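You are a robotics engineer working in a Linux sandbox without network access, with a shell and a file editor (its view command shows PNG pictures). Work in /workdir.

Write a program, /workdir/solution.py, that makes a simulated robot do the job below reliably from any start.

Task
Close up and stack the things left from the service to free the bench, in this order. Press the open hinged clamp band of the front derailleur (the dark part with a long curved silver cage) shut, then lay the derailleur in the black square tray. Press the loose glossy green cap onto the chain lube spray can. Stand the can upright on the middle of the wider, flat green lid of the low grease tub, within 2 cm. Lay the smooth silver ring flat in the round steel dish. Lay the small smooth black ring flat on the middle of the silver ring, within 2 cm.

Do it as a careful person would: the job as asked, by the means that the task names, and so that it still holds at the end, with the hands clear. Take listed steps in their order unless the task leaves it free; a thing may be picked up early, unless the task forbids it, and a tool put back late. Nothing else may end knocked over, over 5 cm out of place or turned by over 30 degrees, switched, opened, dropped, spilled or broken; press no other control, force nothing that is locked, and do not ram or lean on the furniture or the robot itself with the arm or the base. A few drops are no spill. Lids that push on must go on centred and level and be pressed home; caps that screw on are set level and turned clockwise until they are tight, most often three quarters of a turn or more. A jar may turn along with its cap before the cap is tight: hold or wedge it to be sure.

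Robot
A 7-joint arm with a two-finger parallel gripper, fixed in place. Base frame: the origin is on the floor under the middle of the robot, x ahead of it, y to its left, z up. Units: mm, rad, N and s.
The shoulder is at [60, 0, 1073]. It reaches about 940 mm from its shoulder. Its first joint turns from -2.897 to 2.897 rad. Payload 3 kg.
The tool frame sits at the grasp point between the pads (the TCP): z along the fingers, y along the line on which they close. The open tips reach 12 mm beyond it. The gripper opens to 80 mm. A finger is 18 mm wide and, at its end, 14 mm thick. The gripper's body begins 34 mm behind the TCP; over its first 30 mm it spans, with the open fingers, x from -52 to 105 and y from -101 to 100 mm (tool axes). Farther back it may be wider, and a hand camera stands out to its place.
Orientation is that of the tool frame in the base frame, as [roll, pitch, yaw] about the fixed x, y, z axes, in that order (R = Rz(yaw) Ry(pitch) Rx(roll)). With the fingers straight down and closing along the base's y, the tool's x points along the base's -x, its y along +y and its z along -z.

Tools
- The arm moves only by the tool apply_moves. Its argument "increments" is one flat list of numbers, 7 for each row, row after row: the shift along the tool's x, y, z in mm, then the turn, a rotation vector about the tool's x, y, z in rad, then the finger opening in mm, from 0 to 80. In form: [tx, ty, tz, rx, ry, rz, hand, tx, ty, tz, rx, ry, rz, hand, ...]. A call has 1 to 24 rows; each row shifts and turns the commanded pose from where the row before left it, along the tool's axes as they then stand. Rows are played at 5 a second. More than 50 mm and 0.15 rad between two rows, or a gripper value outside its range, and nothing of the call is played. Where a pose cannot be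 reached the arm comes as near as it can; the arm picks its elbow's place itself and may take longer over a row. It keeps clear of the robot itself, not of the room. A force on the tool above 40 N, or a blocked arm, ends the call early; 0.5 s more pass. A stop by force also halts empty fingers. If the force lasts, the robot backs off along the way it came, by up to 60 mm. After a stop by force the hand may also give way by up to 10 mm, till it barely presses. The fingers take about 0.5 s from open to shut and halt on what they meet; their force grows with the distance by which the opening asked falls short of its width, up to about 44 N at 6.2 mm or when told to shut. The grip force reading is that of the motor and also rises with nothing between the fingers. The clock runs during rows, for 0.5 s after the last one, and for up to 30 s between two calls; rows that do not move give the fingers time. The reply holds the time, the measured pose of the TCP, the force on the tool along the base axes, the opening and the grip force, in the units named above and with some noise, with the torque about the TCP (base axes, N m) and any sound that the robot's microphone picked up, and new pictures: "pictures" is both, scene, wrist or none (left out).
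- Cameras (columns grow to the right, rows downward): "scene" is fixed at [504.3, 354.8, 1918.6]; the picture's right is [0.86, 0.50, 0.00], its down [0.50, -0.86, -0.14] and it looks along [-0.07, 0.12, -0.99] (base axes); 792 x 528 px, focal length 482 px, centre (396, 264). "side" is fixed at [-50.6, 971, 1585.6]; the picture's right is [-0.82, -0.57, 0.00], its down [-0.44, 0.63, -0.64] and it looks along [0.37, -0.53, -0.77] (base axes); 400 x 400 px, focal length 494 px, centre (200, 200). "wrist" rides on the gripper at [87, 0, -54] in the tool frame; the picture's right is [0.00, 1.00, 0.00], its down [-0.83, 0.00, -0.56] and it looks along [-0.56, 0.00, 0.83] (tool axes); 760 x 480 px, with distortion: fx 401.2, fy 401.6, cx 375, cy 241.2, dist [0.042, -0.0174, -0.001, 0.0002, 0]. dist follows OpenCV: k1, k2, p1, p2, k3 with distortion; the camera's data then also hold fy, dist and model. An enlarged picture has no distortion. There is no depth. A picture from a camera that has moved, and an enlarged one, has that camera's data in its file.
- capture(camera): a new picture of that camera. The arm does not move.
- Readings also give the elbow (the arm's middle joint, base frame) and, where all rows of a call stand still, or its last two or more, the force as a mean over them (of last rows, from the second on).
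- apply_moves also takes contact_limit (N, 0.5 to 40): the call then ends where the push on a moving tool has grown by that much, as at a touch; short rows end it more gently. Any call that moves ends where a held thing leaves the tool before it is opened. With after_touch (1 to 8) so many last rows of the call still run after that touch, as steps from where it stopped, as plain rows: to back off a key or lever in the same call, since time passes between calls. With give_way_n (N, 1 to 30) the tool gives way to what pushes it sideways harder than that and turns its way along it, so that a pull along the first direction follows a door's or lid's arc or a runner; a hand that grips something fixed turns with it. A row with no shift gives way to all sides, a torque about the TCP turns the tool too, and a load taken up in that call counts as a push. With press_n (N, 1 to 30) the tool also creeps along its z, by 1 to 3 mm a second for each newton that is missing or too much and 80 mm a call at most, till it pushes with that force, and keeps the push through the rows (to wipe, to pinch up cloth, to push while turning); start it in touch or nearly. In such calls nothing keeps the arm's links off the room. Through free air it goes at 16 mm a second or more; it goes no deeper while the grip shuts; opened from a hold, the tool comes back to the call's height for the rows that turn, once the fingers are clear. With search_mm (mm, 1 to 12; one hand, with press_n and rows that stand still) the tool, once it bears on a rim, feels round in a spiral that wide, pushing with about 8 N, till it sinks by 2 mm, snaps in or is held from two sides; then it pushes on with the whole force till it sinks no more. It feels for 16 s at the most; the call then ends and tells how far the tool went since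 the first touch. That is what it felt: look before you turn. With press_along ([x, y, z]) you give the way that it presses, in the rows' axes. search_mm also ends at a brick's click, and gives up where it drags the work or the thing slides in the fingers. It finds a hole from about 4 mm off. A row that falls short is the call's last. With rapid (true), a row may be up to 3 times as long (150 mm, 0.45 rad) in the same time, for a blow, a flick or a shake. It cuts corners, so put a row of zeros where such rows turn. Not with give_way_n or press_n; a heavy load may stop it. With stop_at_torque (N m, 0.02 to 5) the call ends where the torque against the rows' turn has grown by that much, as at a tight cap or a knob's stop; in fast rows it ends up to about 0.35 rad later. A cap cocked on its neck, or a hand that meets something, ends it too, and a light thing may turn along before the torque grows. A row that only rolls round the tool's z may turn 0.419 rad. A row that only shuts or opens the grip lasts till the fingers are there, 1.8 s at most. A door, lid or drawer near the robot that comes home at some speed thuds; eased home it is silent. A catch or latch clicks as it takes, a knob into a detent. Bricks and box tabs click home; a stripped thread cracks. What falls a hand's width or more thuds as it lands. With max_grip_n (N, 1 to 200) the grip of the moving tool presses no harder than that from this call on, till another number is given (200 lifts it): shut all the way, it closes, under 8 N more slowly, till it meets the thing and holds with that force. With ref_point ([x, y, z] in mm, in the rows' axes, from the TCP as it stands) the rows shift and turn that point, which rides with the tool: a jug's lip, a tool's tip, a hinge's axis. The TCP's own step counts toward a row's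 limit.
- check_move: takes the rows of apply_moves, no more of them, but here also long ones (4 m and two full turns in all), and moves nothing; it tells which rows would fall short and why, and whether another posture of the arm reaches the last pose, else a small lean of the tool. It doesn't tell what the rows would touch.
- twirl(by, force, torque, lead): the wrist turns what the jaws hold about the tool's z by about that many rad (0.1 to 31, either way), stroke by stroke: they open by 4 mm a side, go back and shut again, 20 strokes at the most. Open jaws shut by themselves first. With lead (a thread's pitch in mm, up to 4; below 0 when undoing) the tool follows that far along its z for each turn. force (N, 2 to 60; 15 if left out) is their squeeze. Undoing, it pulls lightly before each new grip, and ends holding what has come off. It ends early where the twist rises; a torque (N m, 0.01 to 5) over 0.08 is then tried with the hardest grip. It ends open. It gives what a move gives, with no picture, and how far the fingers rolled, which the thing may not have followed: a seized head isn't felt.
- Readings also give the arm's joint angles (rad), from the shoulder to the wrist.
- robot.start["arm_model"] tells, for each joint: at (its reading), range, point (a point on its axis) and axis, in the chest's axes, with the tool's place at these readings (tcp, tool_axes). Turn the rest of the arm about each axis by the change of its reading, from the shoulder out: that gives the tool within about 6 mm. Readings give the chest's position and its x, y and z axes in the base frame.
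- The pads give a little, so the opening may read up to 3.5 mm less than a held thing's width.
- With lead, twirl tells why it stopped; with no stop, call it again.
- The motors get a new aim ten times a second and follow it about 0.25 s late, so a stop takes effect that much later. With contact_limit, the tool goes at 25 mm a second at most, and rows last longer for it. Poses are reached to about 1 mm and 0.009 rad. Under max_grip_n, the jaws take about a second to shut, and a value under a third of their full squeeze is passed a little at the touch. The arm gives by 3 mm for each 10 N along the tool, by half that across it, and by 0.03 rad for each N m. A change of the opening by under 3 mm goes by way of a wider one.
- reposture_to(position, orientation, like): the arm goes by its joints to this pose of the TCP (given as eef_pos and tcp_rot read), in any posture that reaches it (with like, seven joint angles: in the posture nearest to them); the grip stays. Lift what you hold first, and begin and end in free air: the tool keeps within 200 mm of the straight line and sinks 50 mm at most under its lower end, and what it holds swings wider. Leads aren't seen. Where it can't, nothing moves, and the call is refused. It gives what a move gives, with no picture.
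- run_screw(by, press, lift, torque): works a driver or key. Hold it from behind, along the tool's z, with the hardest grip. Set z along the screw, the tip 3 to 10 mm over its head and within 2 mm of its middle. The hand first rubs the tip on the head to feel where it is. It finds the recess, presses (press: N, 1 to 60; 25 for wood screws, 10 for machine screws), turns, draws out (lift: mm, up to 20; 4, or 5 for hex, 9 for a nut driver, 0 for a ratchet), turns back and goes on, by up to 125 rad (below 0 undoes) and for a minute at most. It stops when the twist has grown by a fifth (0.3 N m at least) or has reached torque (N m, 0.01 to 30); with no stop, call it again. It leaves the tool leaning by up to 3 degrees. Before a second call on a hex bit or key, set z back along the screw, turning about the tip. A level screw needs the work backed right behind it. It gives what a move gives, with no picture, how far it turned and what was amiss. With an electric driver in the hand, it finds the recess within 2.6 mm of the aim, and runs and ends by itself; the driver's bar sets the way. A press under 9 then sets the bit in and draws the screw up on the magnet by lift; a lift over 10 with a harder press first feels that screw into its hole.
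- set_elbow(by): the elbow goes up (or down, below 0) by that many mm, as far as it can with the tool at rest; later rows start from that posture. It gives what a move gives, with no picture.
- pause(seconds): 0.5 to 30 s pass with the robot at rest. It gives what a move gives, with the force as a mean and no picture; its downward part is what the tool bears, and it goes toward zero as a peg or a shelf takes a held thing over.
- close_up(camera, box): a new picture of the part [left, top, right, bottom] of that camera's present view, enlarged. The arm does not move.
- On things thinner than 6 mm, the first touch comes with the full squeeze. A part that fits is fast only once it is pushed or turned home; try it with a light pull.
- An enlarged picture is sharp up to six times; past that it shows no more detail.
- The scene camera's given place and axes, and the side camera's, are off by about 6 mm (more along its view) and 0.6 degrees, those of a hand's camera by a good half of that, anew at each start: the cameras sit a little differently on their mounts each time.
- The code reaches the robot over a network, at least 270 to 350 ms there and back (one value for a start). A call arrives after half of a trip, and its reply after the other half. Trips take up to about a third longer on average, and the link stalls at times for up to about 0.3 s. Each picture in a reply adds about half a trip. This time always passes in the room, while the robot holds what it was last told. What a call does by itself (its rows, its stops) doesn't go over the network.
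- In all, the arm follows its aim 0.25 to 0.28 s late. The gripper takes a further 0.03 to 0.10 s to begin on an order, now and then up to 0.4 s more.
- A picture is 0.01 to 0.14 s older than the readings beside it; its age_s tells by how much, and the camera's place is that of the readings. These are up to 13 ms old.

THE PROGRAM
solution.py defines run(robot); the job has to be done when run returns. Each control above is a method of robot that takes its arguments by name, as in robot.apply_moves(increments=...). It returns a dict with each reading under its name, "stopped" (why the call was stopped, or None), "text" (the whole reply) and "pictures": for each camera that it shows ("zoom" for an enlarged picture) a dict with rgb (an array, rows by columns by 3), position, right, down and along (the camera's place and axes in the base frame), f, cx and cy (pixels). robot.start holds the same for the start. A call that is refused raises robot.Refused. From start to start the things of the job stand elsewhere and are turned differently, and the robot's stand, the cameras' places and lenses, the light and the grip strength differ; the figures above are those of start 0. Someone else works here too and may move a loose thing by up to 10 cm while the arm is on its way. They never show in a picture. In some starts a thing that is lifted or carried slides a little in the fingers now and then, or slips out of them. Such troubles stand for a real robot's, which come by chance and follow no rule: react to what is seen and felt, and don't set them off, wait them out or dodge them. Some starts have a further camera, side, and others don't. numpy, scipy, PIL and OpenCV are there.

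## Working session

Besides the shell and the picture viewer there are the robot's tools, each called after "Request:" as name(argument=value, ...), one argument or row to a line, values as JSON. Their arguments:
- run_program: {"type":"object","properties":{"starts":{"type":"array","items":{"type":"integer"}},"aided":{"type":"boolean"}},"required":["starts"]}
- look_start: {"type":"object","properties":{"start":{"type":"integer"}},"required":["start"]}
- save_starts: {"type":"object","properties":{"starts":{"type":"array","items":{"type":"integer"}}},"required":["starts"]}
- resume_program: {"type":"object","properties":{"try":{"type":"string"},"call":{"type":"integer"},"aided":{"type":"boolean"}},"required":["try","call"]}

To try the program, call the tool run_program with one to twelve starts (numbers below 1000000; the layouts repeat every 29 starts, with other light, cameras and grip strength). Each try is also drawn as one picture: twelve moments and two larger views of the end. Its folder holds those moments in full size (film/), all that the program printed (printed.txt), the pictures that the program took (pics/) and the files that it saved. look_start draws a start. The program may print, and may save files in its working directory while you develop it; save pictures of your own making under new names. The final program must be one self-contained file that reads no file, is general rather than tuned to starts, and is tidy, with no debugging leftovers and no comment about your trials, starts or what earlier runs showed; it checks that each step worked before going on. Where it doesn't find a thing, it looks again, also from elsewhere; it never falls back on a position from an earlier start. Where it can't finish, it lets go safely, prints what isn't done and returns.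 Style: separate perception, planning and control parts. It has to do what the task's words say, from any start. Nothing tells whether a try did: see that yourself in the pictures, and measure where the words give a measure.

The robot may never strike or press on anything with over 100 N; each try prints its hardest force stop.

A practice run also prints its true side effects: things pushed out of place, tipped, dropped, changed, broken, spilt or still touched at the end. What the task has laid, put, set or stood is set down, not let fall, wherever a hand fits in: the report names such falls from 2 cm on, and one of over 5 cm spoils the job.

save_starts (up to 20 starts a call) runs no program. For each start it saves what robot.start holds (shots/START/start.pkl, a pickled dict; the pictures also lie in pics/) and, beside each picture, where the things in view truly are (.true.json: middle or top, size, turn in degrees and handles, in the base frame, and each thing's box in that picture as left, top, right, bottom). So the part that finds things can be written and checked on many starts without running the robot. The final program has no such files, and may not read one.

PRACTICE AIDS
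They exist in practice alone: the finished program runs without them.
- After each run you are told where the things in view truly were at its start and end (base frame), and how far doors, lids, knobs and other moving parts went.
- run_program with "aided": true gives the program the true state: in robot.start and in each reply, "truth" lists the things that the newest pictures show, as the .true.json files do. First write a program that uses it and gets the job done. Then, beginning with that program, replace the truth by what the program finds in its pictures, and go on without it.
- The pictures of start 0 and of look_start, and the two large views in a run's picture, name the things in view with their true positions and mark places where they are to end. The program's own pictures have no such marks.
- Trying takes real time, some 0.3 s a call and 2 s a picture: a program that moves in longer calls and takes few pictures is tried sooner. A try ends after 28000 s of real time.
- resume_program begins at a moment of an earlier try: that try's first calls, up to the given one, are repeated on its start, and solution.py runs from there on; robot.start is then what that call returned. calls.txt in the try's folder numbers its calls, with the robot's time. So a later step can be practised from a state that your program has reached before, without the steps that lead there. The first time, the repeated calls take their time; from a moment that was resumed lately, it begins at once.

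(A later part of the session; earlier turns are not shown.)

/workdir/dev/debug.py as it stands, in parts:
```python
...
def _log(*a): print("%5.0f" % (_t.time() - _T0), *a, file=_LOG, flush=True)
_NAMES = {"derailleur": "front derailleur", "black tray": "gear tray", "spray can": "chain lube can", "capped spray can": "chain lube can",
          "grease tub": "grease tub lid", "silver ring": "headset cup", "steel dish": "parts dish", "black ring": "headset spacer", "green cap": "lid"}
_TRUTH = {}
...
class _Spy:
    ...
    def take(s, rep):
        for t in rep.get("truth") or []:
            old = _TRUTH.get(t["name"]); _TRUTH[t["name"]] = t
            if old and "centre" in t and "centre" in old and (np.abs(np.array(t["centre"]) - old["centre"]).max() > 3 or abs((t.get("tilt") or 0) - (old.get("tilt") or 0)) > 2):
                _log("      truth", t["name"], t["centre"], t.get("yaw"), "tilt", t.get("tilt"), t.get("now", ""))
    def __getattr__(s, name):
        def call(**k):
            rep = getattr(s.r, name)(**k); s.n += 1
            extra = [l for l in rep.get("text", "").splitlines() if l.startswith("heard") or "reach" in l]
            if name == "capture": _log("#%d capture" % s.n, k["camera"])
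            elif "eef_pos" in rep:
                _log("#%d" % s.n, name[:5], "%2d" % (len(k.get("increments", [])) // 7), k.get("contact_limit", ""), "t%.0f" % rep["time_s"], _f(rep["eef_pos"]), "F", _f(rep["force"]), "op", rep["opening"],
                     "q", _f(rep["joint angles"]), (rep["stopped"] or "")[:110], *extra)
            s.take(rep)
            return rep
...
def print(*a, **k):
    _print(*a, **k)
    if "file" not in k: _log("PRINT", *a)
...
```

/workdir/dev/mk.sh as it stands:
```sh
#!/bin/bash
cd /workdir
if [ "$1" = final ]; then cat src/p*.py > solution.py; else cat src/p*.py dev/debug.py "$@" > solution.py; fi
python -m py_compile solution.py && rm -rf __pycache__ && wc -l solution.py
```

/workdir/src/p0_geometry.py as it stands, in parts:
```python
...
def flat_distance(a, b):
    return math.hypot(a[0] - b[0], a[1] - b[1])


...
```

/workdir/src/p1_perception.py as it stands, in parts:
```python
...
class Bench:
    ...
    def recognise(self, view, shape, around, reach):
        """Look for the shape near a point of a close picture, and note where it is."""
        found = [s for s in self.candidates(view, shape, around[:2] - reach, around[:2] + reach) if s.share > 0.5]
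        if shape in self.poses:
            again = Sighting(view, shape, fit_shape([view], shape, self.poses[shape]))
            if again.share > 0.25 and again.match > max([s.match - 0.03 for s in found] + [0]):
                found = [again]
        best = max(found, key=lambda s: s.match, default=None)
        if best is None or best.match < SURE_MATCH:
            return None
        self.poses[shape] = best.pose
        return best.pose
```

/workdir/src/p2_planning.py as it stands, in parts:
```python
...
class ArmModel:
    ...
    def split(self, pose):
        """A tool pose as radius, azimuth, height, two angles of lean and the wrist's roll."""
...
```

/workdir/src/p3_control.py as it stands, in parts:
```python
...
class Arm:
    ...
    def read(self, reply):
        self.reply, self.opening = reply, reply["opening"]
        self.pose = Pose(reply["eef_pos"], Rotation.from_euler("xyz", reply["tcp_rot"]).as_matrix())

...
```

View /workdir/runs/010_start0/film.png

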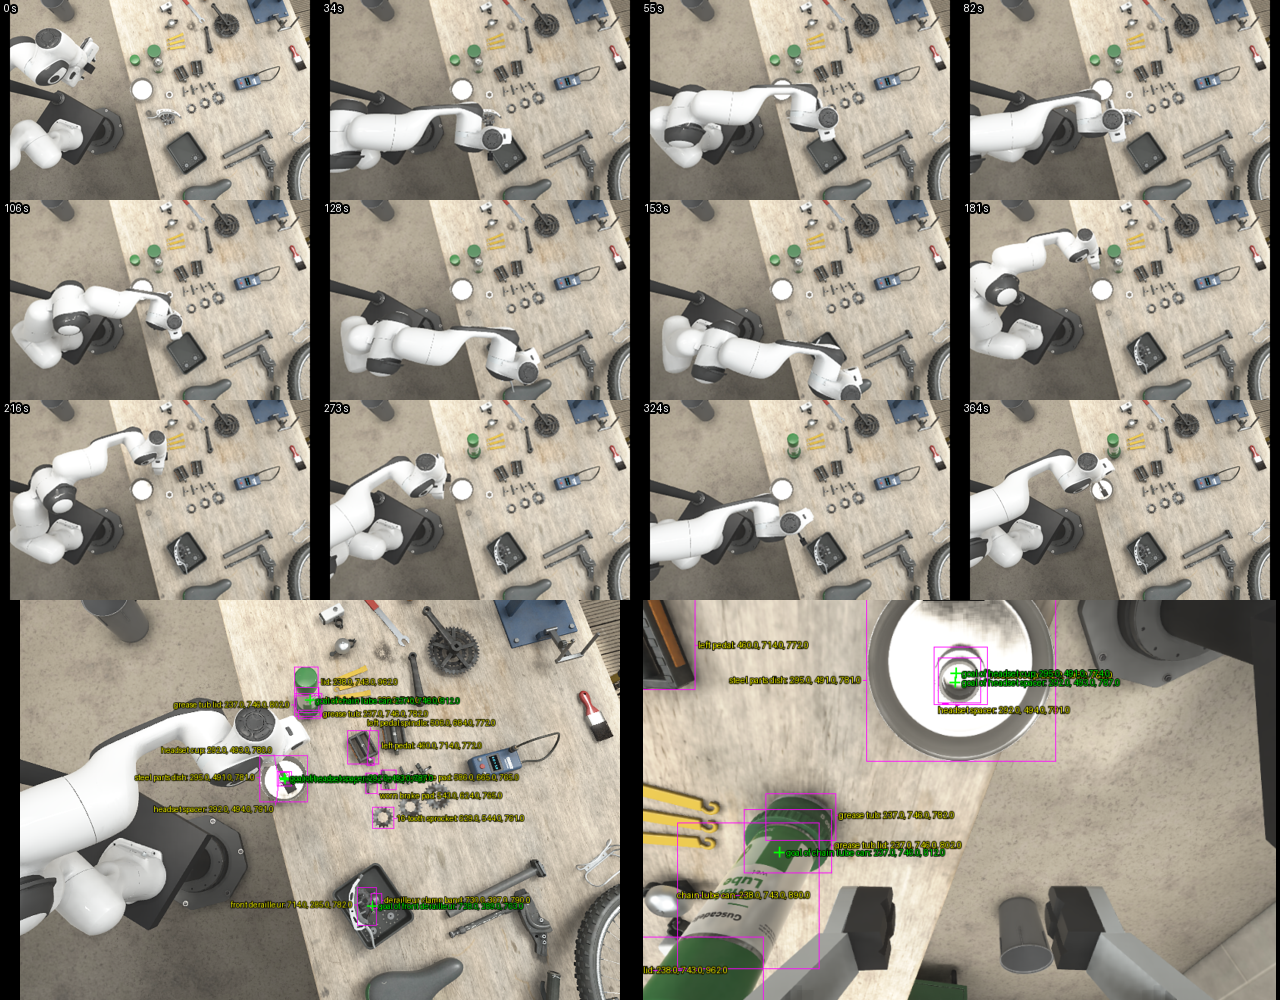

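```bash
cd /workdir; cat runs/010_start0/log.txt | cut -c1-190
```

```text
    8    leads derailleur [524 406]1.47
   10    leads black tray [725 295]1.70 [716 276]1.53 [703 266]1.22
   11    leads spray can [310 666]1.29
   13    leads green cap [156 631]1.88 [169 622]1.40
   14    leads grease tub [235 739]1.86
   15    leads silver ring [460 550]1.88 [229 983]1.42 [287 710]1.39
   16    leads steel dish [294 489]1.65
   17    leads black ring [406 382]1.53 [553 749]1.17
   28 #1 apply 24  t22 [345.3 434.6 1156.5] F [-0.7 -0.8 -0.1] op 79.8 q [1.4 -0.3 -0.4 2.2 -0.4 1.0 -1.0] 
   31 #2 apply 15  t26 [472.4 398.0 1156.6] F [0.2 0.3 -0.2] op 79.8 q [1.4 -0.2 -0.6 2.2 -0.6 0.8 -2.1] 
   33 #3 apply  9  t29 [472.3 396.3 1025.6] F [-0.7 0.0 0.9] op 79.8 q [1.3 -0.0 -0.6 2.3 -0.6 0.5 -2.0] 
   34 #4 capture wrist
   36 #5 apply 15  t33 [569.0 334.3 1025.0] F [-0.2 -1.0 0.2] op 79.8 q [1.2 0.3 -0.7 1.9 0.2 1.0 -1.7] 
   36       truth jockey wheel [794.0, 288.0, 767.0] -176.0 tilt 0 
   37 #6 apply  1  t34 [568.2 332.9 1024.9] F [-0.7 1.1 -0.1] op 79.8 q [1.2 0.3 -0.7 1.9 0.2 1.0 -1.7] 
   37       truth jockey wheel [768.0, 222.0, 767.0] 164.0 tilt 0 
   37       truth jockey wheel [794.0, 288.0, 767.0] -176.0 tilt 0 
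   39 #7 capture wrist
   39       truth jockey wheel [768.0, 222.0, 767.0] 164.0 tilt 0 
   39       truth jockey wheel [794.0, 288.0, 767.0] -176.0 tilt 0 
   42 #8 apply 24  t40 [519.6 403.6 1025.1] F [-0.3 -0.2 -0.3] op 79.8 q [1.5 0.4 -0.9 1.8 0.6 1.2 0.6] 
   43 #9 apply  7  t42 [511.7 411.9 1025.4] F [-0.3 0.0 0.4] op 79.8 q [1.5 0.4 -1.0 1.8 0.6 1.3 0.9] 
   44 #10 apply  1  t44 [512.4 412.8 1024.5] F [0.1 0.7 0.2] op 79.8 q [1.5 0.4 -1.0 1.8 0.6 1.3 0.9] 
   45 #11 capture wrist
   47 #12 apply 15  t48 [459.6 349.9 1024.6] F [0.1 -0.1 -0.1] op 79.8 q [1.6 0.0 -0.9 2.2 0.0 0.9 -0.0] 
   47 #13 apply  1  t49 [459.7 349.9 1024.7] F [0.7 0.0 -1.4] op 79.8 q [1.6 0.0 -0.9 2.2 0.0 0.9 -0.0] 
   49 #14 capture wrist
   50    calibrate ('[-5.1 4.1 -1.6]', '[0.0030 0.0010 0.0002]', '759.56')
   52    seen derailleur [525.0 406.7 759.6] yaw 134 tilt 0 match 0.89 share 1.00 err [-0.0 0.7]
   52    plan 0.01 [669.51 0.68 826.07 0.00 0.00 -0.09]
   54 #15 apply  6  t55 [580.4 422.5 1024.9] F [0.9 -0.9 0.5] op 0.0 q [1.3 0.6 -0.8 1.6 0.4 1.2 -0.3] 
   56 #16 apply 10  t58 [580.1 421.6 882.0] F [0.0 -0.2 -0.2] op 0.0 q [1.3 0.7 -0.7 1.7 0.6 0.9 -0.4] 
   57 #17 capture wrist
   59    seen derailleur [525.3 406.0 759.6] yaw 134 tilt 0 match 0.92 share 0.77 err [0.3 0.0]
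   60 #18 apply 13 7.0 t64 [580.3 420.7 826.4] F [-0.7 0.4 0.0] op 0.0 q [1.2 0.8 -0.6 1.7 0.6 0.8 -0.5] 
   63 #19 apply 20 15.0 t68 [536.2 379.2 806.1] F [0.2 -0.8 0.4] op 0.0 q [1.3 0.7 -0.7 1.9 0.7 0.7 -0.5] 
   63       truth derailleur clamp band [545.0, 388.0, 788.0] None tilt None 4.8
   63       truth jockey wheel [768.0, 222.0, 767.0] 164.0 tilt 0 
   63 #20 apply  4  t70 [536.6 378.7 815.6] F [0.5 -0.4 -1.0] op 0.0 q [1.3 0.7 -0.7 2.0 0.7 0.7 -0.5] 
   63       truth jockey wheel [794.0, 288.0, 767.0] -176.0 tilt 0 
   63       truth jockey wheel [768.0, 222.0, 767.0] 164.0 tilt 0 
   64 #21 apply  4 7.0 t72 [545.8 389.9 817.1] F [-0.4 -0.1 -0.9] op 0.0 q [1.3 0.7 -0.7 1.9 0.7 0.7 -0.5] 
   64       truth jockey wheel [794.0, 288.0, 767.0] -176.0 tilt 0 
   66 #22 apply 18 10.0 t76 [549.0 390.7 807.1] F [-1.4 -1.1 0.9] op 0.0 q [1.3 0.8 -0.7 1.9 0.7 0.7 -0.5] stopped in row 16: the force on the tool changed by as much as was asked; the comma
   66 #23 apply  3  t77 [548.2 389.3 886.1] F [0.5 1.1 0.0] op 0.0 q [1.4 0.6 -0.8 1.9 0.6 0.8 -0.5] 
   66    plan 0.00 [546.63 0.71 1024.56 0.00 0.00 -0.08]
   67 #24 apply  6  t79 [546.8 388.9 1024.5] F [-0.4 0.4 0.5] op 0.0 q [1.5 0.4 -0.9 1.8 0.4 1.1 -0.3] 
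   68 #25 apply  3  t81 [475.6 356.5 1025.8] F [0.7 -0.2 0.1] op 0.0 q [1.7 0.1 -1.0 2.1 0.1 1.0 -0.1] 
   68       truth jockey wheel [768.0, 222.0, 767.0] 164.0 tilt 0 
   68 #26 apply  1  t82 [475.7 355.4 1025.0] F [0.0 0.6 0.3] op 0.0 q [1.7 0.1 -1.0 2.1 0.1 1.0 -0.1] 
   69 #27 capture wrist
   71    seen derailleur [527.1 408.2 759.6] yaw 136 tilt 0 match 0.90 share 1.00 err [0.1 0.2]
   71    band 0
   71    plan 0.01 [651.69 0.40 1024.56 0.00 0.00 -0.12]
   72 #28 apply  9  t87 [659.9 255.0 1023.8] F [0.1 0.0 -0.3] op 0.0 q [1.2 0.5 -1.0 1.7 0.5 1.2 -0.4] 
   72       truth jockey wheel [794.0, 288.0, 767.0] -176.0 tilt 0 
   73 #29 apply  1  t88 [659.0 256.4 1025.2] F [0.1 0.3 -0.2] op 0.0 q [1.2 0.5 -1.0 1.7 0.5 1.2 -0.4] 
   73       truth jockey wheel [768.0, 222.0, 767.0] 164.0 tilt 0 
   73       truth jockey wheel [794.0, 288.0, 767.0] -176.0 tilt 0 
   74 #30 capture wrist
   74       truth jockey wheel [768.0, 222.0, 767.0] 164.0 tilt 0 
   74       truth jockey wheel [794.0, 288.0, 767.0] -176.0 tilt 0 
   74    seen black tray [726.7 289.6 759.6] yaw 64 tilt 0 match 0.91 share 1.00 err [-1.3 0.6]
   74    plan 0.01 [549.45 0.71 1024.56 0.00 0.00 -0.08]
   76 #31 apply  9  t92 [475.9 357.5 1025.2] F [0.2 0.7 0.6] op 0.0 q [1.8 0.1 -1.1 2.1 0.1 1.0 -0.1] 
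   76       truth jockey wheel [768.0, 222.0, 767.0] 164.0 tilt 0 
   76 #32 apply  1  t93 [477.6 358.1 1024.2] F [-0.1 0.2 0.1] op 0.0 q [1.7 0.1 -1.1 2.1 0.1 1.0 -0.2] 
   77 #33 capture wrist
   79    seen derailleur [527.3 408.4 759.6] yaw 136 tilt 0 match 0.89 share 1.00 err [0.3 0.4]
   79    plan 0.19 [637.47 0.68 783.56 0.00 0.00 -0.13]
   79    plan 1.47 [726.46 0.45 787.06 0.00 0.00 -2.06]
   79    plan 2.20 [637.47 0.68 783.56 0.00 0.00 -3.27]
   79    plan 0.19 [637.47 0.68 783.56 0.00 0.00 -0.13]
   81 #34 apply  4  t97 [556.5 399.5 1023.3] F [-0.9 0.6 0.1] op 26.0 q [1.5 0.5 -0.9 1.8 0.4 1.1 -0.4] 
   81       truth jockey wheel [794.0, 288.0, 767.0] -176.0 tilt 0 
   82 #35 apply 10  t100 [558.3 399.8 874.8] F [-0.8 0.0 -0.7] op 26.0 q [1.3 0.7 -0.7 1.8 0.6 0.9 -0.5] 
   83 #36 capture wrist
   84    seen derailleur [527.8 407.6 759.6] yaw 136 tilt 0 match 0.92 share 0.92 err [0.8 -0.4]
   86 #37 apply 15 7.0 t106 [556.9 398.2 812.4] F [0.5 0.8 0.3] op 26.0 q [1.3 0.8 -0.7 1.8 0.7 0.8 -0.6] 
   86 #38 apply  1 7.0 t107 [556.9 398.3 811.2] F [0.1 0.4 -0.1] op 26.0 q [1.3 0.8 -0.7 1.8 0.7 0.8 -0.5] 
   87 #39 apply 10 6.0 t110 [556.6 399.0 782.8] F [-0.6 -0.6 -0.6] op 26.0 q [1.3 0.8 -0.6 1.8 0.7 0.7 -0.6] 
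   88 #40 apply  3  t111 [556.7 399.0 783.0] F [-0.1 -0.3 0.1] op 15.8 q [1.3 0.8 -0.6 1.8 0.7 0.7 -0.6] 
   90 #41 apply  6  t113 [556.4 399.2 797.1] F [-0.3 0.0 -1.6] op 15.8 q [1.3 0.8 -0.7 1.8 0.7 0.8 -0.6] 
   90       truth derailleur clamp band [546.0, 389.0, 800.0] None tilt None 0.0
   90       truth front derailleur [527.0, 408.0, 792.0] 136.0 tilt 0 
   90       truth derailleur cage [513.0, 442.0, 817.0] None tilt None -0.0
   90       truth derailleur cable arm [447.0, 372.0, 812.0] None tilt None -0.0
   91    plan 1.46 [726.47 0.45 786.50 -0.00 0.00 -2.07]
   93 #42 apply  4  t116 [557.9 398.8 846.4] F [-0.2 0.1 -1.6] op 15.8 q [1.3 0.7 -0.7 1.8 0.6 0.8 -0.5] 
   93       truth derailleur clamp band [548.0, 388.0, 849.0] None tilt None 0.1
   93       truth front derailleur [528.0, 408.0, 842.0] 136.0 tilt 0 
   93       truth derailleur cage [514.0, 442.0, 866.0] None tilt None -0.0
   93       truth derailleur cable arm [448.0, 371.0, 861.0] None tilt None -0.0
   97 #43 apply 20  t121 [712.3 317.1 847.0] F [0.1 -1.0 -1.9] op 15.8 q [0.8 0.9 -0.4 1.4 0.4 0.9 -2.3] 
   97       truth derailleur clamp band [724.0, 308.0, 850.0] None tilt None 0.2
   97       truth front derailleur [708.0, 287.0, 842.0] -127.0 tilt 0 
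   97       truth derailleur cage [676.0, 268.0, 866.0] None tilt None -0.0
   97       truth derailleur cable arm [754.0, 212.0, 861.0] None tilt None -0.0
   97       truth jockey wheel [768.0, 222.0, 767.0] 164.0 tilt 0 
   98 #44 apply  1  t122 [713.5 317.0 846.7] F [-0.4 0.1 -0.1] op 15.8 q [0.8 0.9 -0.4 1.4 0.4 0.9 -2.3] 
   98       truth jockey wheel [794.0, 288.0, 767.0] -176.0 tilt 0 
   98       truth jockey wheel [768.0, 222.0, 767.0] 164.0 tilt 0 
   99 #45 capture wrist
   99       truth jockey wheel [794.0, 288.0, 767.0] -176.0 tilt 0 
   99       truth jockey wheel [768.0, 222.0, 767.0] 164.0 tilt 0 
  100    held derailleur shift [-0.3 -0.0 2.1] turn 0.007 match 0.36 -> 0.64
  100    NOT seen black tray
  100    plan 0.00 [725.03 0.42 1024.56 -0.00 0.00 -2.10]
  103 #46 apply 12  t126 [712.7 318.1 1024.3] F [0.3 -1.1 -1.6] op 15.8 q [0.8 0.7 -0.5 1.3 0.3 1.3 -2.2] 
  103       truth derailleur clamp band [724.0, 310.0, 1027.0] None tilt None 0.2
  103       truth front derailleur [708.0, 288.0, 1020.0] -126.0 tilt 0 
  103       truth derailleur cage [677.0, 269.0, 1044.0] None tilt None -0.0
  103       truth derailleur cable arm [756.0, 214.0, 1039.0] None tilt None -0.0
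  103       truth jockey wheel [794.0, 288.0, 767.0] -176.0 tilt 0 
  103       truth jockey wheel [768.0, 222.0, 767.0] 164.0 tilt 0 
  105 #47 apply  2  t127 [722.2 295.4 1023.6] F [0.8 1.0 -1.3] op 15.8 q [0.8 0.7 -0.5 1.3 0.3 1.3 -2.3] 
  105       truth derailleur clamp band [734.0, 287.0, 1027.0] None tilt None 0.2
  105       truth front derailleur [718.0, 265.0, 1019.0] -126.0 tilt 0 
  105       truth derailleur cage [686.0, 246.0, 1044.0] None tilt None -0.0
  105       truth derailleur cable arm [766.0, 191.0, 1039.0] None tilt None -0.0
  105       truth jockey wheel [794.0, 288.0, 767.0] -176.0 tilt 0 
  105       truth jockey wheel [768.0, 222.0, 767.0] 164.0 tilt 0 
  106 #48 apply  1  t128 [722.6 295.0 1025.0] F [0.1 0.9 -2.1] op 15.8 q [0.8 0.7 -0.5 1.3 0.3 1.3 -2.3] 
  106       truth jockey wheel [794.0, 288.0, 767.0] -176.0 tilt 0 
  106       truth jockey wheel [768.0, 222.0, 767.0] 164.0 tilt 0 
  107 #49 capture wrist
  107       truth jockey wheel [794.0, 288.0, 767.0] -176.0 tilt 0 
  107       truth jockey wheel [768.0, 222.0, 767.0] 164.0 tilt 0 
  108    held derailleur shift [0.0 0.0 0.0] turn 0.000 match 0.65 -> 0.65
  108    seen black tray [727.1 290.0 759.6] yaw 64 tilt 0 match 0.87 share 0.54 err [-0.9 1.0]
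  108    plan 1.18 [727.03 0.45 788.51 -0.01 -0.00 -2.06]
  111 #50 apply  2  t131 [713.8 317.2 1026.1] F [0.4 -0.3 -1.5] op 15.8 q [0.8 0.7 -0.5 1.3 0.3 1.3 -2.2] 
  111       truth derailleur clamp band [726.0, 309.0, 1029.0] None tilt None 0.2
  111       truth front derailleur [710.0, 287.0, 1022.0] -126.0 tilt 0 
  111       truth derailleur cage [678.0, 268.0, 1046.0] None tilt None -0.0
  111       truth derailleur cable arm [757.0, 213.0, 1041.0] None tilt None -0.0
  111       truth jockey wheel [794.0, 288.0, 767.0] -176.0 tilt 0 
  111       truth jockey wheel [768.0, 222.0, 767.0] 164.0 tilt 0 
  115 #51 apply 12  t134 [713.4 316.7 847.9] F [-0.5 -0.1 -1.5] op 15.8 q [0.8 0.9 -0.4 1.4 0.4 0.9 -2.3] 
  115       truth derailleur clamp band [725.0, 308.0, 851.0] None tilt None 0.2
  115       truth front derailleur [709.0, 286.0, 843.0] -127.0 tilt 0 
  115       truth derailleur cage [677.0, 268.0, 868.0] None tilt None -0.0
  115       truth derailleur cable arm [756.0, 212.0, 863.0] None tilt None -0.0
  115       truth jockey wheel [794.0, 288.0, 767.0] -176.0 tilt 0 
  115       truth jockey wheel [768.0, 222.0, 767.0] 164.0 tilt 0 
  116 #52 capture wrist
  116       truth jockey wheel [794.0, 288.0, 767.0] -176.0 tilt 0 
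  116       truth jockey wheel [768.0, 222.0, 767.0] 164.0 tilt 0 
  117    held derailleur shift [0.0 0.0 0.0] turn 0.000 match 0.67 -> 0.67
  117    seen black tray [731.4 287.6 759.6] yaw 64 tilt 0 match 0.88 share 0.25 err [3.4 -1.4]
  119 #53 apply  1  t136 [718.4 315.5 848.9] F [1.0 0.1 -1.3] op 15.8 q [0.7 0.9 -0.4 1.4 0.4 0.9 -2.3] 
  119       truth derailleur clamp band [730.0, 307.0, 852.0] None tilt None 0.2
  119       truth front derailleur [714.0, 285.0, 844.0] -126.0 tilt 1 
  119       truth derailleur cage [682.0, 266.0, 869.0] None tilt None -0.0
  119       truth derailleur cable arm [762.0, 211.0, 865.0] None tilt None -0.0
  119       truth jockey wheel [794.0, 288.0, 767.0] -176.0 tilt 0 
  119       truth jockey wheel [768.0, 222.0, 767.0] 164.0 tilt 0 
  123 #54 apply 11 7.0 t139 [719.2 316.0 799.9] F [-0.7 0.1 -1.6] op 15.8 q [0.7 1.0 -0.4 1.4 0.4 0.9 -2.3] 
  123       truth derailleur clamp band [731.0, 307.0, 803.0] None tilt None 0.2
  123       truth front derailleur [715.0, 285.0, 795.0] -126.0 tilt 0 
  123       truth derailleur cage [683.0, 267.0, 820.0] None tilt None -0.0
  123       truth jockey wheel [794.0, 288.0, 767.0] -176.0 tilt 0 
  123       truth jockey wheel [768.0, 222.0, 767.0] 164.0 tilt 0 
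  123       truth derailleur cable arm [763.0, 212.0, 815.0] None tilt None -0.0
  124 #55 apply  1 7.0 t140 [717.8 315.3 801.0] F [0.8 0.1 -1.6] op 15.8 q [0.7 1.0 -0.4 1.4 0.4 0.9 -2.3] 
  124       truth jockey wheel [794.0, 288.0, 767.0] -176.0 tilt 0 
  124       truth jockey wheel [768.0, 222.0, 767.0] 164.0 tilt 0 
  129 #56 apply 17 4.0 t144 [718.5 315.4 787.0] F [-0.5 -0.4 -0.2] op 15.8 q [0.7 1.0 -0.4 1.4 0.4 0.9 -2.3] stopped in row 13: the force on the tool changed by as much as was asked; the com
  129       truth derailleur clamp band [730.0, 307.0, 790.0] None tilt None 0.4
  129       truth front derailleur [714.0, 285.0, 782.0] -127.0 tilt 0 
  129       truth derailleur cage [682.0, 266.0, 807.0] None tilt None -0.0
  129       truth jockey wheel [794.0, 288.0, 767.0] -176.0 tilt 0 
  129       truth jockey wheel [768.0, 222.0, 767.0] 164.0 tilt 0 
  129       truth derailleur cable arm [761.0, 211.0, 802.0] None tilt None -0.0
  130 #57 apply  3  t146 [718.5 315.4 787.0] F [0.5 0.4 -0.3] op 25.8 q [0.7 1.0 -0.4 1.4 0.4 0.9 -2.3] 
  130       truth jockey wheel [794.0, 288.0, 767.0] -176.0 tilt 0 
  130       truth jockey wheel [768.0, 222.0, 767.0] 164.0 tilt 0 
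  131 #58 apply  6  t148 [717.4 316.1 816.7] F [0.3 -1.0 -0.9] op 25.8 q [0.7 0.9 -0.4 1.4 0.4 0.9 -2.3] 
  131       truth jockey wheel [794.0, 288.0, 767.0] -176.0 tilt 0 
  131       truth jockey wheel [768.0, 222.0, 767.0] 164.0 tilt 0 
  132 #59 apply  4  t149 [717.8 314.6 907.1] F [0.3 0.4 -0.6] op 25.8 q [0.8 0.8 -0.4 1.4 0.4 1.0 -2.2] 
  132       truth jockey wheel [794.0, 288.0, 767.0] -176.0 tilt 0 
  132       truth jockey wheel [768.0, 222.0, 767.0] 164.0 tilt 0 
  132    plan 0.01 [741.96 0.33 1024.56 0.00 0.00 -2.03]
  133 #60 apply  5  t151 [719.0 316.0 1023.3] F [-0.6 -0.6 -0.6] op 25.8 q [0.8 0.7 -0.4 1.3 0.3 1.3 -2.2] 
  133       truth jockey wheel [794.0, 288.0, 767.0] -176.0 tilt 0 
  133       truth jockey wheel [768.0, 222.0, 767.0] 164.0 tilt 0 
  135 #61 apply  4  t153 [763.0 237.1 1024.1] F [-0.1 -0.6 0.6] op 25.8 q [0.6 0.7 -0.5 1.2 0.3 1.3 -2.2] 
  135       truth jockey wheel [794.0, 288.0, 767.0] -176.0 tilt 0 
  135 #62 apply  1  t154 [763.0 236.9 1025.0] F [1.2 0.3 0.4] op 25.8 q [0.6 0.7 -0.5 1.2 0.3 1.3 -2.2] 
  135       truth jockey wheel [768.0, 222.0, 767.0] 164.0 tilt 0 
  135       truth jockey wheel [794.0, 288.0, 767.0] -176.0 tilt 0 
  137 #63 capture wrist
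  137       truth jockey wheel [768.0, 222.0, 767.0] 164.0 tilt 0 
  137       truth jockey wheel [794.0, 288.0, 767.0] -176.0 tilt 0 
< truncated lines 197-335 >
...ay can [313.2 672.2 759.6] yaw 0 tilt 0 match 0.79 share 1.00 err [0.2 1.2]
  204    plan 0.01 [718.32 1.21 912.36 0.00 0.00 0.69]
  205    plan 0.51 [767.75 1.34 961.36 0.00 0.00 0.82]
  205    plan 0.04 [718.32 1.21 912.36 0.00 0.00 0.43]
  207 #100 apply  3  t236 [313.0 671.3 1024.2] F [0.1 0.4 0.5] op 80.1 q [1.6 0.6 -0.5 1.4 0.3 1.2 0.3] 
  207       truth tyre lever [344.0, 856.0, 764.0] 39.0 tilt 0 
  207       truth tyre lever [322.0, 886.0, 764.0] 46.0 tilt 0 
  208 #101 apply  4  t238 [314.4 673.0 966.7] F [-0.1 0.3 0.1] op 80.1 q [1.6 0.7 -0.5 1.4 0.4 1.1 0.2] 
  208       truth tyre lever [344.0, 856.0, 764.0] 39.0 tilt 0 
  208       truth tyre lever [322.0, 886.0, 764.0] 46.0 tilt 0 
  209 #102 capture wrist
  209       truth tyre lever [344.0, 856.0, 764.0] 39.0 tilt 0 
  209       truth tyre lever [322.0, 886.0, 764.0] 46.0 tilt 0 
  210    seen capped spray can [313.4 672.8 759.6] yaw 0 tilt 0 match 0.80 share 1.00 err [0.4 1.8]
  211 #103 apply  6 7.0 t241 [312.7 671.4 942.1] F [0.5 0.0 0.7] op 80.1 q [1.6 0.7 -0.5 1.4 0.4 1.1 0.2] 
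  211       truth tyre lever [344.0, 856.0, 764.0] 39.0 tilt 0 
  211       truth tyre lever [322.0, 886.0, 764.0] 46.0 tilt 0 
  212 #104 apply  1 7.0 t242 [313.8 673.4 940.3] F [0.4 0.1 -0.5] op 80.1 q [1.6 0.7 -0.5 1.4 0.4 1.1 0.2] 
  212       truth tyre lever [344.0, 856.0, 764.0] 39.0 tilt 0 
  212       truth tyre lever [322.0, 886.0, 764.0] 46.0 tilt 0 
  214 #105 apply 10 6.0 t245 [311.4 673.1 910.9] F [0.3 -0.1 0.3] op 80.1 q [1.6 0.8 -0.5 1.5 0.4 1.0 0.2] 
  214       truth tyre lever [344.0, 856.0, 764.0] 39.0 tilt 0 
  214       truth tyre lever [322.0, 886.0, 764.0] 46.0 tilt 0 
  215 #106 apply  3  t247 [312.0 673.0 911.6] F [-0.1 -0.9 -0.1] op 65.1 q [1.6 0.8 -0.5 1.5 0.4 1.0 0.2] 
  215       truth tyre lever [344.0, 856.0, 764.0] 39.0 tilt 0 
  215       truth tyre lever [322.0, 886.0, 764.0] 46.0 tilt 0 
  218 #107 apply  6  t249 [312.7 672.4 926.5] F [0.5 -0.9 -2.7] op 65.1 q [1.6 0.7 -0.5 1.4 0.4 1.1 0.2] 
  218       truth chain lube can [313.0, 672.0, 856.0] 77.0 tilt 1 
  218       truth lid [313.0, 672.0, 928.0] -60.0 tilt 1 
  218       truth tyre lever [344.0, 856.0, 764.0] 39.0 tilt 0 
  218       truth tyre lever [322.0, 886.0, 764.0] 46.0 tilt 0 
  218    plan 0.46 [766.87 1.34 960.60 0.00 0.00 0.55]
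  220 #108 apply  4  t251 [312.3 673.0 985.2] F [0.9 0.2 -2.9] op 65.1 q [1.6 0.7 -0.5 1.4 0.3 1.2 0.2] 
  220       truth chain lube can [313.0, 672.0, 915.0] 77.0 tilt 1 
  220       truth lid [312.0, 673.0, 987.0] -60.0 tilt 1 
  220       truth tyre lever [344.0, 856.0, 764.0] 39.0 tilt 0 
  220       truth tyre lever [322.0, 886.0, 764.0] 46.0 tilt 0 
  222 #109 apply  7  t253 [236.7 745.7 984.5] F [0.3 0.5 -2.4] op 65.1 q [1.6 0.9 -0.4 1.0 0.4 1.3 0.4] 
  222       truth chain lube can [237.0, 745.0, 914.0] 77.0 tilt 1 
  222       truth lid [236.0, 746.0, 986.0] -60.0 tilt 1 
  222       truth tyre lever [344.0, 856.0, 764.0] 39.0 tilt 0 
  222       truth tyre lever [322.0, 886.0, 764.0] 46.0 tilt 0 
  222       truth tyre lever [300.0, 916.0, 764.0] 53.0 tilt 0 
  223 #110 apply  1  t254 [236.4 746.7 985.9] F [0.0 0.0 -3.0] op 65.1 q [1.6 0.9 -0.4 1.0 0.4 1.3 0.4] 
  223       truth tyre lever [344.0, 856.0, 764.0] 39.0 tilt 0 
  223       truth tyre lever [322.0, 886.0, 764.0] 46.0 tilt 0 
  223       truth tyre lever [300.0, 916.0, 764.0] 53.0 tilt 0 
  224 #111 capture wrist
  224       truth tyre lever [344.0, 856.0, 764.0] 39.0 tilt 0 
  224       truth tyre lever [322.0, 886.0, 764.0] 46.0 tilt 0 
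  224       truth tyre lever [300.0, 916.0, 764.0] 53.0 tilt 0 
  225    held capped spray can shift [0.0 0.0 0.0] turn 0.000 match 0.63 -> 0.63
  225    seen grease tub [237.0 747.1 759.6] yaw 0 tilt 0 match 0.92 share 0.64 err [-0.0 1.1]
  227 #112 apply  3 7.0 t256 [236.3 747.3 972.6] F [-0.2 -0.4 -3.2] op 65.1 q [1.6 0.9 -0.4 1.1 0.4 1.3 0.4] 
  227       truth chain lube can [237.0, 746.0, 902.0] 77.0 tilt 1 
  227       truth lid [236.0, 747.0, 974.0] -60.0 tilt 1 
  227       truth tyre lever [344.0, 856.0, 764.0] 39.0 tilt 0 
  227       truth tyre lever [322.0, 886.0, 764.0] 46.0 tilt 0 
  227       truth tyre lever [300.0, 916.0, 764.0] 53.0 tilt 0 
  228 #113 apply  1 7.0 t258 [235.9 745.8 973.2] F [0.3 -0.1 -2.4] op 65.1 q [1.6 0.9 -0.4 1.1 0.4 1.3 0.4] 
  228       truth tyre lever [344.0, 856.0, 764.0] 39.0 tilt 0 
  228       truth tyre lever [322.0, 886.0, 764.0] 46.0 tilt 0 
  228       truth tyre lever [300.0, 916.0, 764.0] 53.0 tilt 0 
  229 #114 apply  1 7.0 t259 [236.8 745.8 972.5] F [0.1 0.4 -4.3] op 65.1 q [1.6 0.9 -0.4 1.1 0.4 1.3 0.4] 
  229       truth tyre lever [344.0, 856.0, 764.0] 39.0 tilt 0 
  229       truth tyre lever [322.0, 886.0, 764.0] 46.0 tilt 0 
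  229       truth tyre lever [300.0, 916.0, 764.0] 53.0 tilt 0 
  231 #115 apply 16 4.0 t262 [236.9 745.7 961.2] F [-0.6 0.0 -2.0] op 65.1 q [1.6 0.9 -0.4 1.1 0.4 1.2 0.4] stopped in row 11: the force on the tool changed by as much as was asked; the comm
  231       truth chain lube can [237.0, 744.0, 891.0] 78.0 tilt 1 
  231       truth lid [237.0, 746.0, 963.0] -59.0 tilt 1 
  231       truth tyre lever [344.0, 856.0, 764.0] 39.0 tilt 0 
  231       truth tyre lever [322.0, 886.0, 764.0] 46.0 tilt 0 
  231       truth tyre lever [300.0, 916.0, 764.0] 53.0 tilt 0 
  232 #116 apply  3  t263 [237.1 745.9 961.1] F [0.0 -0.4 -0.2] op 79.9 q [1.6 0.9 -0.4 1.1 0.3 1.3 0.4] 
  232       truth tyre lever [344.0, 856.0, 764.0] 39.0 tilt 0 
  232       truth tyre lever [322.0, 886.0, 764.0] 46.0 tilt 0 
  232       truth tyre lever [300.0, 916.0, 764.0] 53.0 tilt 0 
  233 #117 apply  6  t266 [235.3 746.6 990.8] F [0.4 -0.3 -0.6] op 79.9 q [1.6 0.9 -0.4 1.0 0.3 1.3 0.4] 
  233       truth tyre lever [344.0, 856.0, 764.0] 39.0 tilt 0 
  233       truth tyre lever [322.0, 886.0, 764.0] 46.0 tilt 0 
  233       truth tyre lever [300.0, 916.0, 764.0] 53.0 tilt 0 
  234 #118 apply  2  t267 [235.8 745.6 1030.8] F [0.1 0.2 0.4] op 79.9 q [1.6 0.9 -0.4 0.9 0.3 1.4 0.4] 
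  234       truth tyre lever [344.0, 856.0, 764.0] 39.0 tilt 0 
  234       truth tyre lever [322.0, 886.0, 764.0] 46.0 tilt 0 
  234       truth tyre lever [300.0, 916.0, 764.0] 53.0 tilt 0 
  235 #119 capture wrist
  235       truth tyre lever [344.0, 856.0, 764.0] 39.0 tilt 0 
  235       truth tyre lever [322.0, 886.0, 764.0] 46.0 tilt 0 
  235       truth tyre lever [300.0, 916.0, 764.0] 53.0 tilt 0 
  236    seen capped spray can [239.1 744.4 808.6] yaw 0 tilt 0 match 0.80 share 1.00 err [1.1 1.4]
  236    plan 0.02 [482.18 1.21 1024.56 0.00 0.00 0.69]
  239 #120 apply 12  t272 [231.9 451.6 1029.4] F [-0.5 -0.2 1.2] op 79.9 q [1.8 -0.2 -0.6 2.4 -0.1 0.9 0.8] 
  240 #121 apply  1  t273 [230.5 449.7 1025.6] F [0.9 0.2 -0.3] op 79.9 q [1.8 -0.2 -0.6 2.4 -0.1 0.9 0.8] 
  241 #122 capture wrist
  242    seen steel dish [294.0 492.0 759.6] yaw 0 tilt 0 match 0.99 share 1.00 err [-1.0 1.0]
  242    seen silver ring [461.0 552.6 759.6] yaw 0 tilt 0 match 0.95 share 1.00 err [-1.0 0.6]
  242    plan 0.39 [682.77 0.94 773.06 0.00 0.00 -1.94]
  242    plan 0.07 [544.83 1.13 786.26 0.00 0.00 0.60]
  242    plan 0.39 [682.77 0.94 773.06 0.00 0.00 -1.94]
  246 #123 apply 24  t280 [452.2 552.3 1024.7] F [-0.4 -0.6 -0.8] op 57.9 q [1.4 0.5 -0.5 1.6 0.3 1.2 -2.0] 
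  247 #124 apply  3  t282 [460.6 553.9 1024.5] F [-0.7 0.1 -0.1] op 57.9 q [1.3 0.5 -0.5 1.5 0.3 1.2 -2.1] 
  249 #125 apply 13  t285 [461.9 554.0 827.8] F [-1.0 0.1 -0.8] op 57.9 q [1.3 0.8 -0.4 1.6 0.4 0.8 -2.2] 
  249       truth worn brake pad [633.0, 710.0, 765.0] -37.0 tilt 0 
  250 #126 capture wrist
  250       truth worn brake pad [543.0, 624.0, 765.0] -55.0 tilt 0 
  250       truth worn brake pad [633.0, 710.0, 765.0] -37.0 tilt 0 
  251    seen silver ring [462.1 552.6 759.6] yaw 0 tilt 0 match 0.94 share 1.00 err [0.1 0.6]
  253 #127 apply 10 7.0 t289 [462.0 552.0 786.4] F [-0.3 0.4 -0.1] op 57.9 q [1.3 0.9 -0.4 1.6 0.4 0.7 -2.2] 
  253       truth worn brake pad [543.0, 624.0, 765.0] -55.0 tilt 0 
  253       truth worn brake pad [633.0, 710.0, 765.0] -37.0 tilt 0 
  254 #128 apply  5 6.0 t291 [462.3 553.0 773.0] F [0.2 0.1 0.4] op 57.9 q [1.3 0.9 -0.4 1.6 0.4 0.7 -2.2] 
  254       truth worn brake pad [543.0, 624.0, 765.0] -55.0 tilt 0 
  254       truth worn brake pad [633.0, 710.0, 765.0] -37.0 tilt 0 
  256 #129 apply  3  t293 [462.3 553.0 773.0] F [-0.2 1.3 0.7] op 43.9 q [1.3 0.9 -0.4 1.6 0.4 0.7 -2.2] 
  256       truth worn brake pad [543.0, 624.0, 765.0] -55.0 tilt 0 
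  256       truth worn brake pad [633.0, 710.0, 765.0] -37.0 tilt 0 
  258 #130 apply  6  t295 [462.0 552.8 788.1] F [-1.7 0.3 -0.3] op 43.9 q [1.3 0.9 -0.4 1.6 0.4 0.8 -2.2] 
  258       truth headset cup [463.0, 553.0, 781.0] 40.0 tilt 0 
  258       truth worn brake pad [543.0, 624.0, 765.0] -55.0 tilt 0 
  258       truth worn brake pad [633.0, 710.0, 765.0] -37.0 tilt 0 
  258    plan 0.06 [544.92 1.13 786.20 -0.01 0.00 -2.01]
  260 #131 apply  5  t297 [462.9 552.8 862.0] F [-0.6 0.3 -0.3] op 43.9 q [1.3 0.7 -0.4 1.6 0.4 0.9 -2.2] 
  260       truth headset cup [463.0, 553.0, 855.0] 40.0 tilt 0 
  260       truth worn brake pad [543.0, 624.0, 765.0] -55.0 tilt 0 
  260       truth worn brake pad [633.0, 710.0, 765.0] -37.0 tilt 0 
  263 #132 apply 12  t300 [292.7 493.6 861.0] F [-0.4 -0.1 -0.9] op 43.9 q [1.5 0.4 -0.4 2.2 0.2 0.6 -2.2] 
  263       truth headset cup [293.0, 494.0, 854.0] 54.0 tilt 0 
  263       truth worn brake pad [543.0, 624.0, 765.0] -55.0 tilt 0 
  264 #133 apply  1  t301 [293.9 491.9 860.8] F [0.1 -0.6 0.5] op 43.9 q [1.5 0.4 -0.4 2.2 0.2 0.6 -2.2] 
  265 #134 capture wrist
  266    held silver ring shift [2.5 -0.0 -0.1] turn 0.022 match 0.29 -> 0.79
  266    seen steel dish [293.3 492.4 759.6] yaw 0 tilt 0 match 0.99 share 0.75 err [-1.7 1.4]
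  267 #135 apply  1  t303 [290.9 492.1 861.6] F [-0.3 0.6 -0.3] op 43.9 q [1.5 0.4 -0.4 2.2 0.3 0.6 -2.2] 
  271 #136 apply 15 7.0 t307 [292.0 491.3 797.8] F [0.0 0.5 -0.2] op 43.9 q [1.5 0.5 -0.3 2.2 0.4 0.5 -2.3] 
  271       truth headset cup [293.0, 491.0, 791.0] 55.0 tilt 1 
  272 #137 apply  1 7.0 t308 [291.6 492.4 797.6] F [-0.5 -0.2 -0.6] op 43.9 q [1.5 0.5 -0.3 2.2 0.4 0.5 -2.3] 
  273 #138 apply 16 4.0 t311 [292.1 493.0 787.3] F [0.2 -0.2 0.9] op 43.9 q [1.5 0.5 -0.3 2.2 0.4 0.5 -2.3] stopped in row 9: the force on the tool changed by as much as was asked; the comma
  273       truth headset cup [292.0, 493.0, 780.0] 55.0 tilt 1 
  274 #139 apply  3  t312 [292.1 493.0 787.3] F [0.9 -0.1 0.2] op 58.7 q [1.5 0.5 -0.3 2.2 0.4 0.5 -2.3] 
  275 #140 apply  6  t314 [291.5 492.9 816.8] F [1.0 0.5 0.6] op 58.7 q [1.5 0.5 -0.3 2.2 0.3 0.5 -2.3] 
  276 #141 apply  3  t316 [290.7 491.6 897.1] F [0.5 0.8 -0.4] op 58.7 q [1.5 0.3 -0.4 2.2 0.2 0.7 -2.1] 
  277 #142 capture wrist
  277    seen silver ring [291.2 494.0 772.8] yaw 0 tilt 0 match 0.90 share 1.00 err [-0.8 1.0]
  278    seen silver ring [291.2 494.0 772.8] yaw 0 tilt 0 match 0.90 share 1.00 err [-0.8 1.0]
  278    plan 0.01 [539.64 0.69 1024.56 0.00 0.00 -1.93]
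  279 #143 apply  5  t319 [291.0 493.1 1023.7] F [0.3 -0.3 -0.1] op 58.7 q [1.5 0.0 -0.4 2.1 0.0 1.0 -2.0] 
  280 #144 apply 10  t322 [477.0 340.9 1025.1] F [0.1 0.0 0.7] op 58.7 q [1.2 0.0 -0.5 2.2 0.0 1.0 -1.9] 
  280       truth jockey wheel [768.0, 222.0, 767.0] 164.0 tilt 0 
  280       truth jockey wheel [794.0, 288.0, 767.0] -176.0 tilt 0 
  281 #145 apply  1  t323 [478.1 341.9 1025.2] F [0.5 -0.3 -0.2] op 58.7 q [1.2 0.0 -0.5 2.2 0.0 0.9 -1.9] 
  281       truth jockey wheel [768.0, 222.0, 767.0] 164.0 tilt 0 
  281       truth jockey wheel [794.0, 288.0, 767.0] -176.0 tilt 0 
  282 #146 capture wrist
  282       truth jockey wheel [768.0, 222.0, 767.0] 164.0 tilt 0 
  282       truth jockey wheel [794.0, 288.0, 767.0] -176.0 tilt 0 
  282    seen black ring [407.0 383.1 759.6] yaw 0 tilt 0 match 0.94 share 1.00 err [2.0 -0.9]
  283    plan 0.29 [516.92 0.83 773.06 0.00 0.00 -1.52]
  283    plan 1.19 [545.43 1.13 798.06 0.00 0.00 -2.01]
  283    plan 0.31 [516.92 0.83 774.27 -0.15 0.01 -1.52]
  283    plan 1.23 [545.43 1.13 799.27 -0.15 -0.03 -1.75]
  283    plan 0.29 [516.92 0.83 773.06 0.00 0.00 -1.52]
  284 #147 apply  4  t326 [407.1 383.7 1025.6] F [-0.2 -0.2 0.4] op 48.7 q [1.3 -0.0 -0.4 2.2 -0.0 1.0 -1.5] 
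  285 #148 apply 12  t330 [408.6 383.9 840.2] F [0.0 0.0 -0.6] op 48.7 q [1.2 0.3 -0.4 2.3 0.2 0.5 -1.7] 
  286 #149 apply  3 7.0 t331 [406.0 382.9 827.7] F [1.0 0.2 -0.3] op 48.7 q [1.2 0.4 -0.3 2.3 0.3 0.5 -1.7] 
  287 #150 capture wrist
  288    seen black ring [404.3 385.0 759.6] yaw 0 tilt 0 match 0.96 share 1.00 err [-0.7 1.0]
  289 #151 apply 10 7.0 t335 [404.8 385.2 786.9] F [0.6 -0.3 -0.5] op 48.7 q [1.2 0.5 -0.3 2.3 0.3 0.4 -1.8] 
  290 #152 apply  5 6.0 t337 [404.6 385.5 773.1] F [-0.1 0.5 0.6] op 48.7 q [1.2 0.5 -0.3 2.3 0.4 0.4 -1.8] 
  291 #153 apply  3  t339 [404.6 385.4 773.2] F [0.4 -0.1 0.4] op 33.3 q [1.2 0.5 -0.3 2.3 0.4 0.4 -1.8] 
  292 #154 apply  6  t341 [404.1 384.3 787.5] F [-0.4 1.1 0.7] op 33.3 q [1.2 0.5 -0.3 2.3 0.4 0.4 -1.8] 
  292       truth headset spacer [405.0, 383.0, 780.0] 177.0 tilt 0 
  292    plan 1.17 [545.44 1.13 798.20 -0.00 0.00 -1.48]
  293 #155 apply  5  t343 [404.9 384.1 853.7] F [-0.7 0.4 -0.1] op 33.3 q [1.2 0.3 -0.4 2.3 0.2 0.5 -1.7] 
  293       truth headset spacer [406.0, 383.0, 846.0] 177.0 tilt 0 
  295 #156 apply 11  t346 [291.0 495.3 853.5] F [-0.1 -0.6 -0.4] op 33.3 q [1.4 0.4 -0.3 2.2 0.2 0.6 -1.6] 
  295       truth headset spacer [292.0, 495.0, 845.0] -169.0 tilt 0 
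  296 #157 apply  1  t348 [291.5 494.6 853.4] F [0.0 -0.2 -0.5] op 33.3 q [1.4 0.4 -0.3 2.2 0.2 0.6 -1.6] 
  297 #158 capture wrist
  297    held black ring shift [2.4 0.0 0.2] turn 0.034 match 0.49 -> 0.89
  298    seen silver ring [291.6 494.2 772.8] yaw 0 tilt 0 match 0.95 share 1.00 err [-0.4 1.2]
  299 #159 apply  1  t350 [289.1 494.9 853.3] F [0.0 0.5 0.2] op 33.3 q [1.4 0.4 -0.2 2.2 0.2 0.6 -1.6] 
  301 #160 apply 10 7.0 t353 [289.7 495.4 810.0] F [0.2 -0.5 -0.3] op 33.3 q [1.4 0.5 -0.2 2.2 0.3 0.5 -1.7] 
  301       truth headset spacer [291.0, 495.0, 802.0] -169.0 tilt 2 
  303 #161 apply 16 4.0 t355 [291.3 494.7 799.6] F [0.3 0.2 0.4] op 33.2 q [1.4 0.5 -0.2 2.2 0.3 0.5 -1.7] stopped in row 9: the force on the tool changed by as much as was asked; the comman
  303       truth headset spacer [292.0, 494.0, 791.0] -168.0 tilt 1 
  304 #162 apply  3  t357 [290.4 494.2 799.5] F [0.1 -0.4 -0.5] op 48.5 q [1.4 0.5 -0.2 2.2 0.3 0.5 -1.7] 
  304 #163 apply  6  t359 [290.3 494.5 829.0] F [-0.7 -0.3 -0.2] op 48.5 q [1.4 0.4 -0.2 2.2 0.3 0.5 -1.7] 
  305 #164 apply  3  t360 [291.5 494.0 900.4] F [-1.0 0.0 -0.2] op 48.5 q [1.4 0.3 -0.3 2.2 0.2 0.7 -1.6] 
  306 #165 capture wrist
  308    seen black ring [293.1 493.7 784.6] yaw 0 tilt 0 match 0.87 share 1.00 err [1.1 -0.3]
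  309 #166 apply  5  t364 [289.3 494.1 1025.6] F [0.0 0.3 0.5] op 48.5 q [1.4 0.0 -0.3 2.1 0.0 1.0 -1.5] 
  309 PRINT All steps are done.
  309 end
```

```bash
cd /workdir && python - <<'EOF'
s=open('dev/debug.py').read()
s=s.replace('''            old = _TRUTH.get(t["name"]); _TRUTH[t["name"]] = t
''','''            if t["name"] not in _NAMES.values(): continue
            old = _TRUTH.get(t["name"]); _TRUTH[t["name"]] = t
            if "top" in t: t["centre"] = t["top"]
''')
s=s.replace('''                _log("      truth", t["name"], t["centre"], t.get("yaw"), "tilt", t.get("tilt"), t.get("now", ""))''',
'''                far = "eef_pos" in rep and flat_distance(rep["eef_pos"], t["centre"]) > 50
                _log("      TRUTH-MOVED" if far else "      truth", t["name"], t["centre"], t.get("yaw"), "tilt", t.get("tilt"), "was", old["centre"])''')
s=s.replace('''(rep["stopped"] or "")[:110]''','''("touch" if "as much as was asked" in (rep["stopped"] or "") else "STOP " + rep["stopped"][:200] if rep["stopped"] else "")''')
open('dev/debug.py','w').write(s)
s=open('src/p1_perception.py').read()
s=s.replace("again.share > 0.25","again.share > 0.12")
open('src/p1_perception.py','w').write(s)
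EOF
cat > dev/sum.py <<'EOF'
import sys,re,glob
for pat in sys.argv[1:]:
  for d in sorted(glob.glob('/workdir/runs/%s*'%pat)):
    print('==',d.split('/')[-1]); last=''
    for l in open(d+'/log.txt'):
        l=l.rstrip(); m=re.search(r'#\d+',l)
        if m: last=m.group()
        show=any(k in l for k in ('PRINT','NOT','STOP','TRUTH-','calibrate','reach',' end'))
        if 'heard' in l and 'snap' not in l: show=True
        if ' seen ' in l and 'NOT' not in l:
            mt=float(re.search(r'match (\S+)',l).group(1)); e=re.search(r'err \[(\S+) (\S+)\]',l)
            show|= mt<0.7 or bool(e and abs(complex(float(e.group(1)),float(e.group(2))))>3.5)
        if ' held ' in l:
            v=[float(x) for x in re.search(r'shift \[(.*?)\]',l).group(1).split()]; t=float(re.search(r'turn (\S+)',l).group(1))
            show|= max(map(abs,v))>3 or t>0.05 or float(l.split()[-1])<0.5
        if ' plan ' in l and False: show=True
        if show: print(last.ljust(5),re.sub(r' +',' ',re.sub(r'q \[.*?\]','',l))[:230])
EOF
dev/mk.sh
```

```text
1560 solution.py
```

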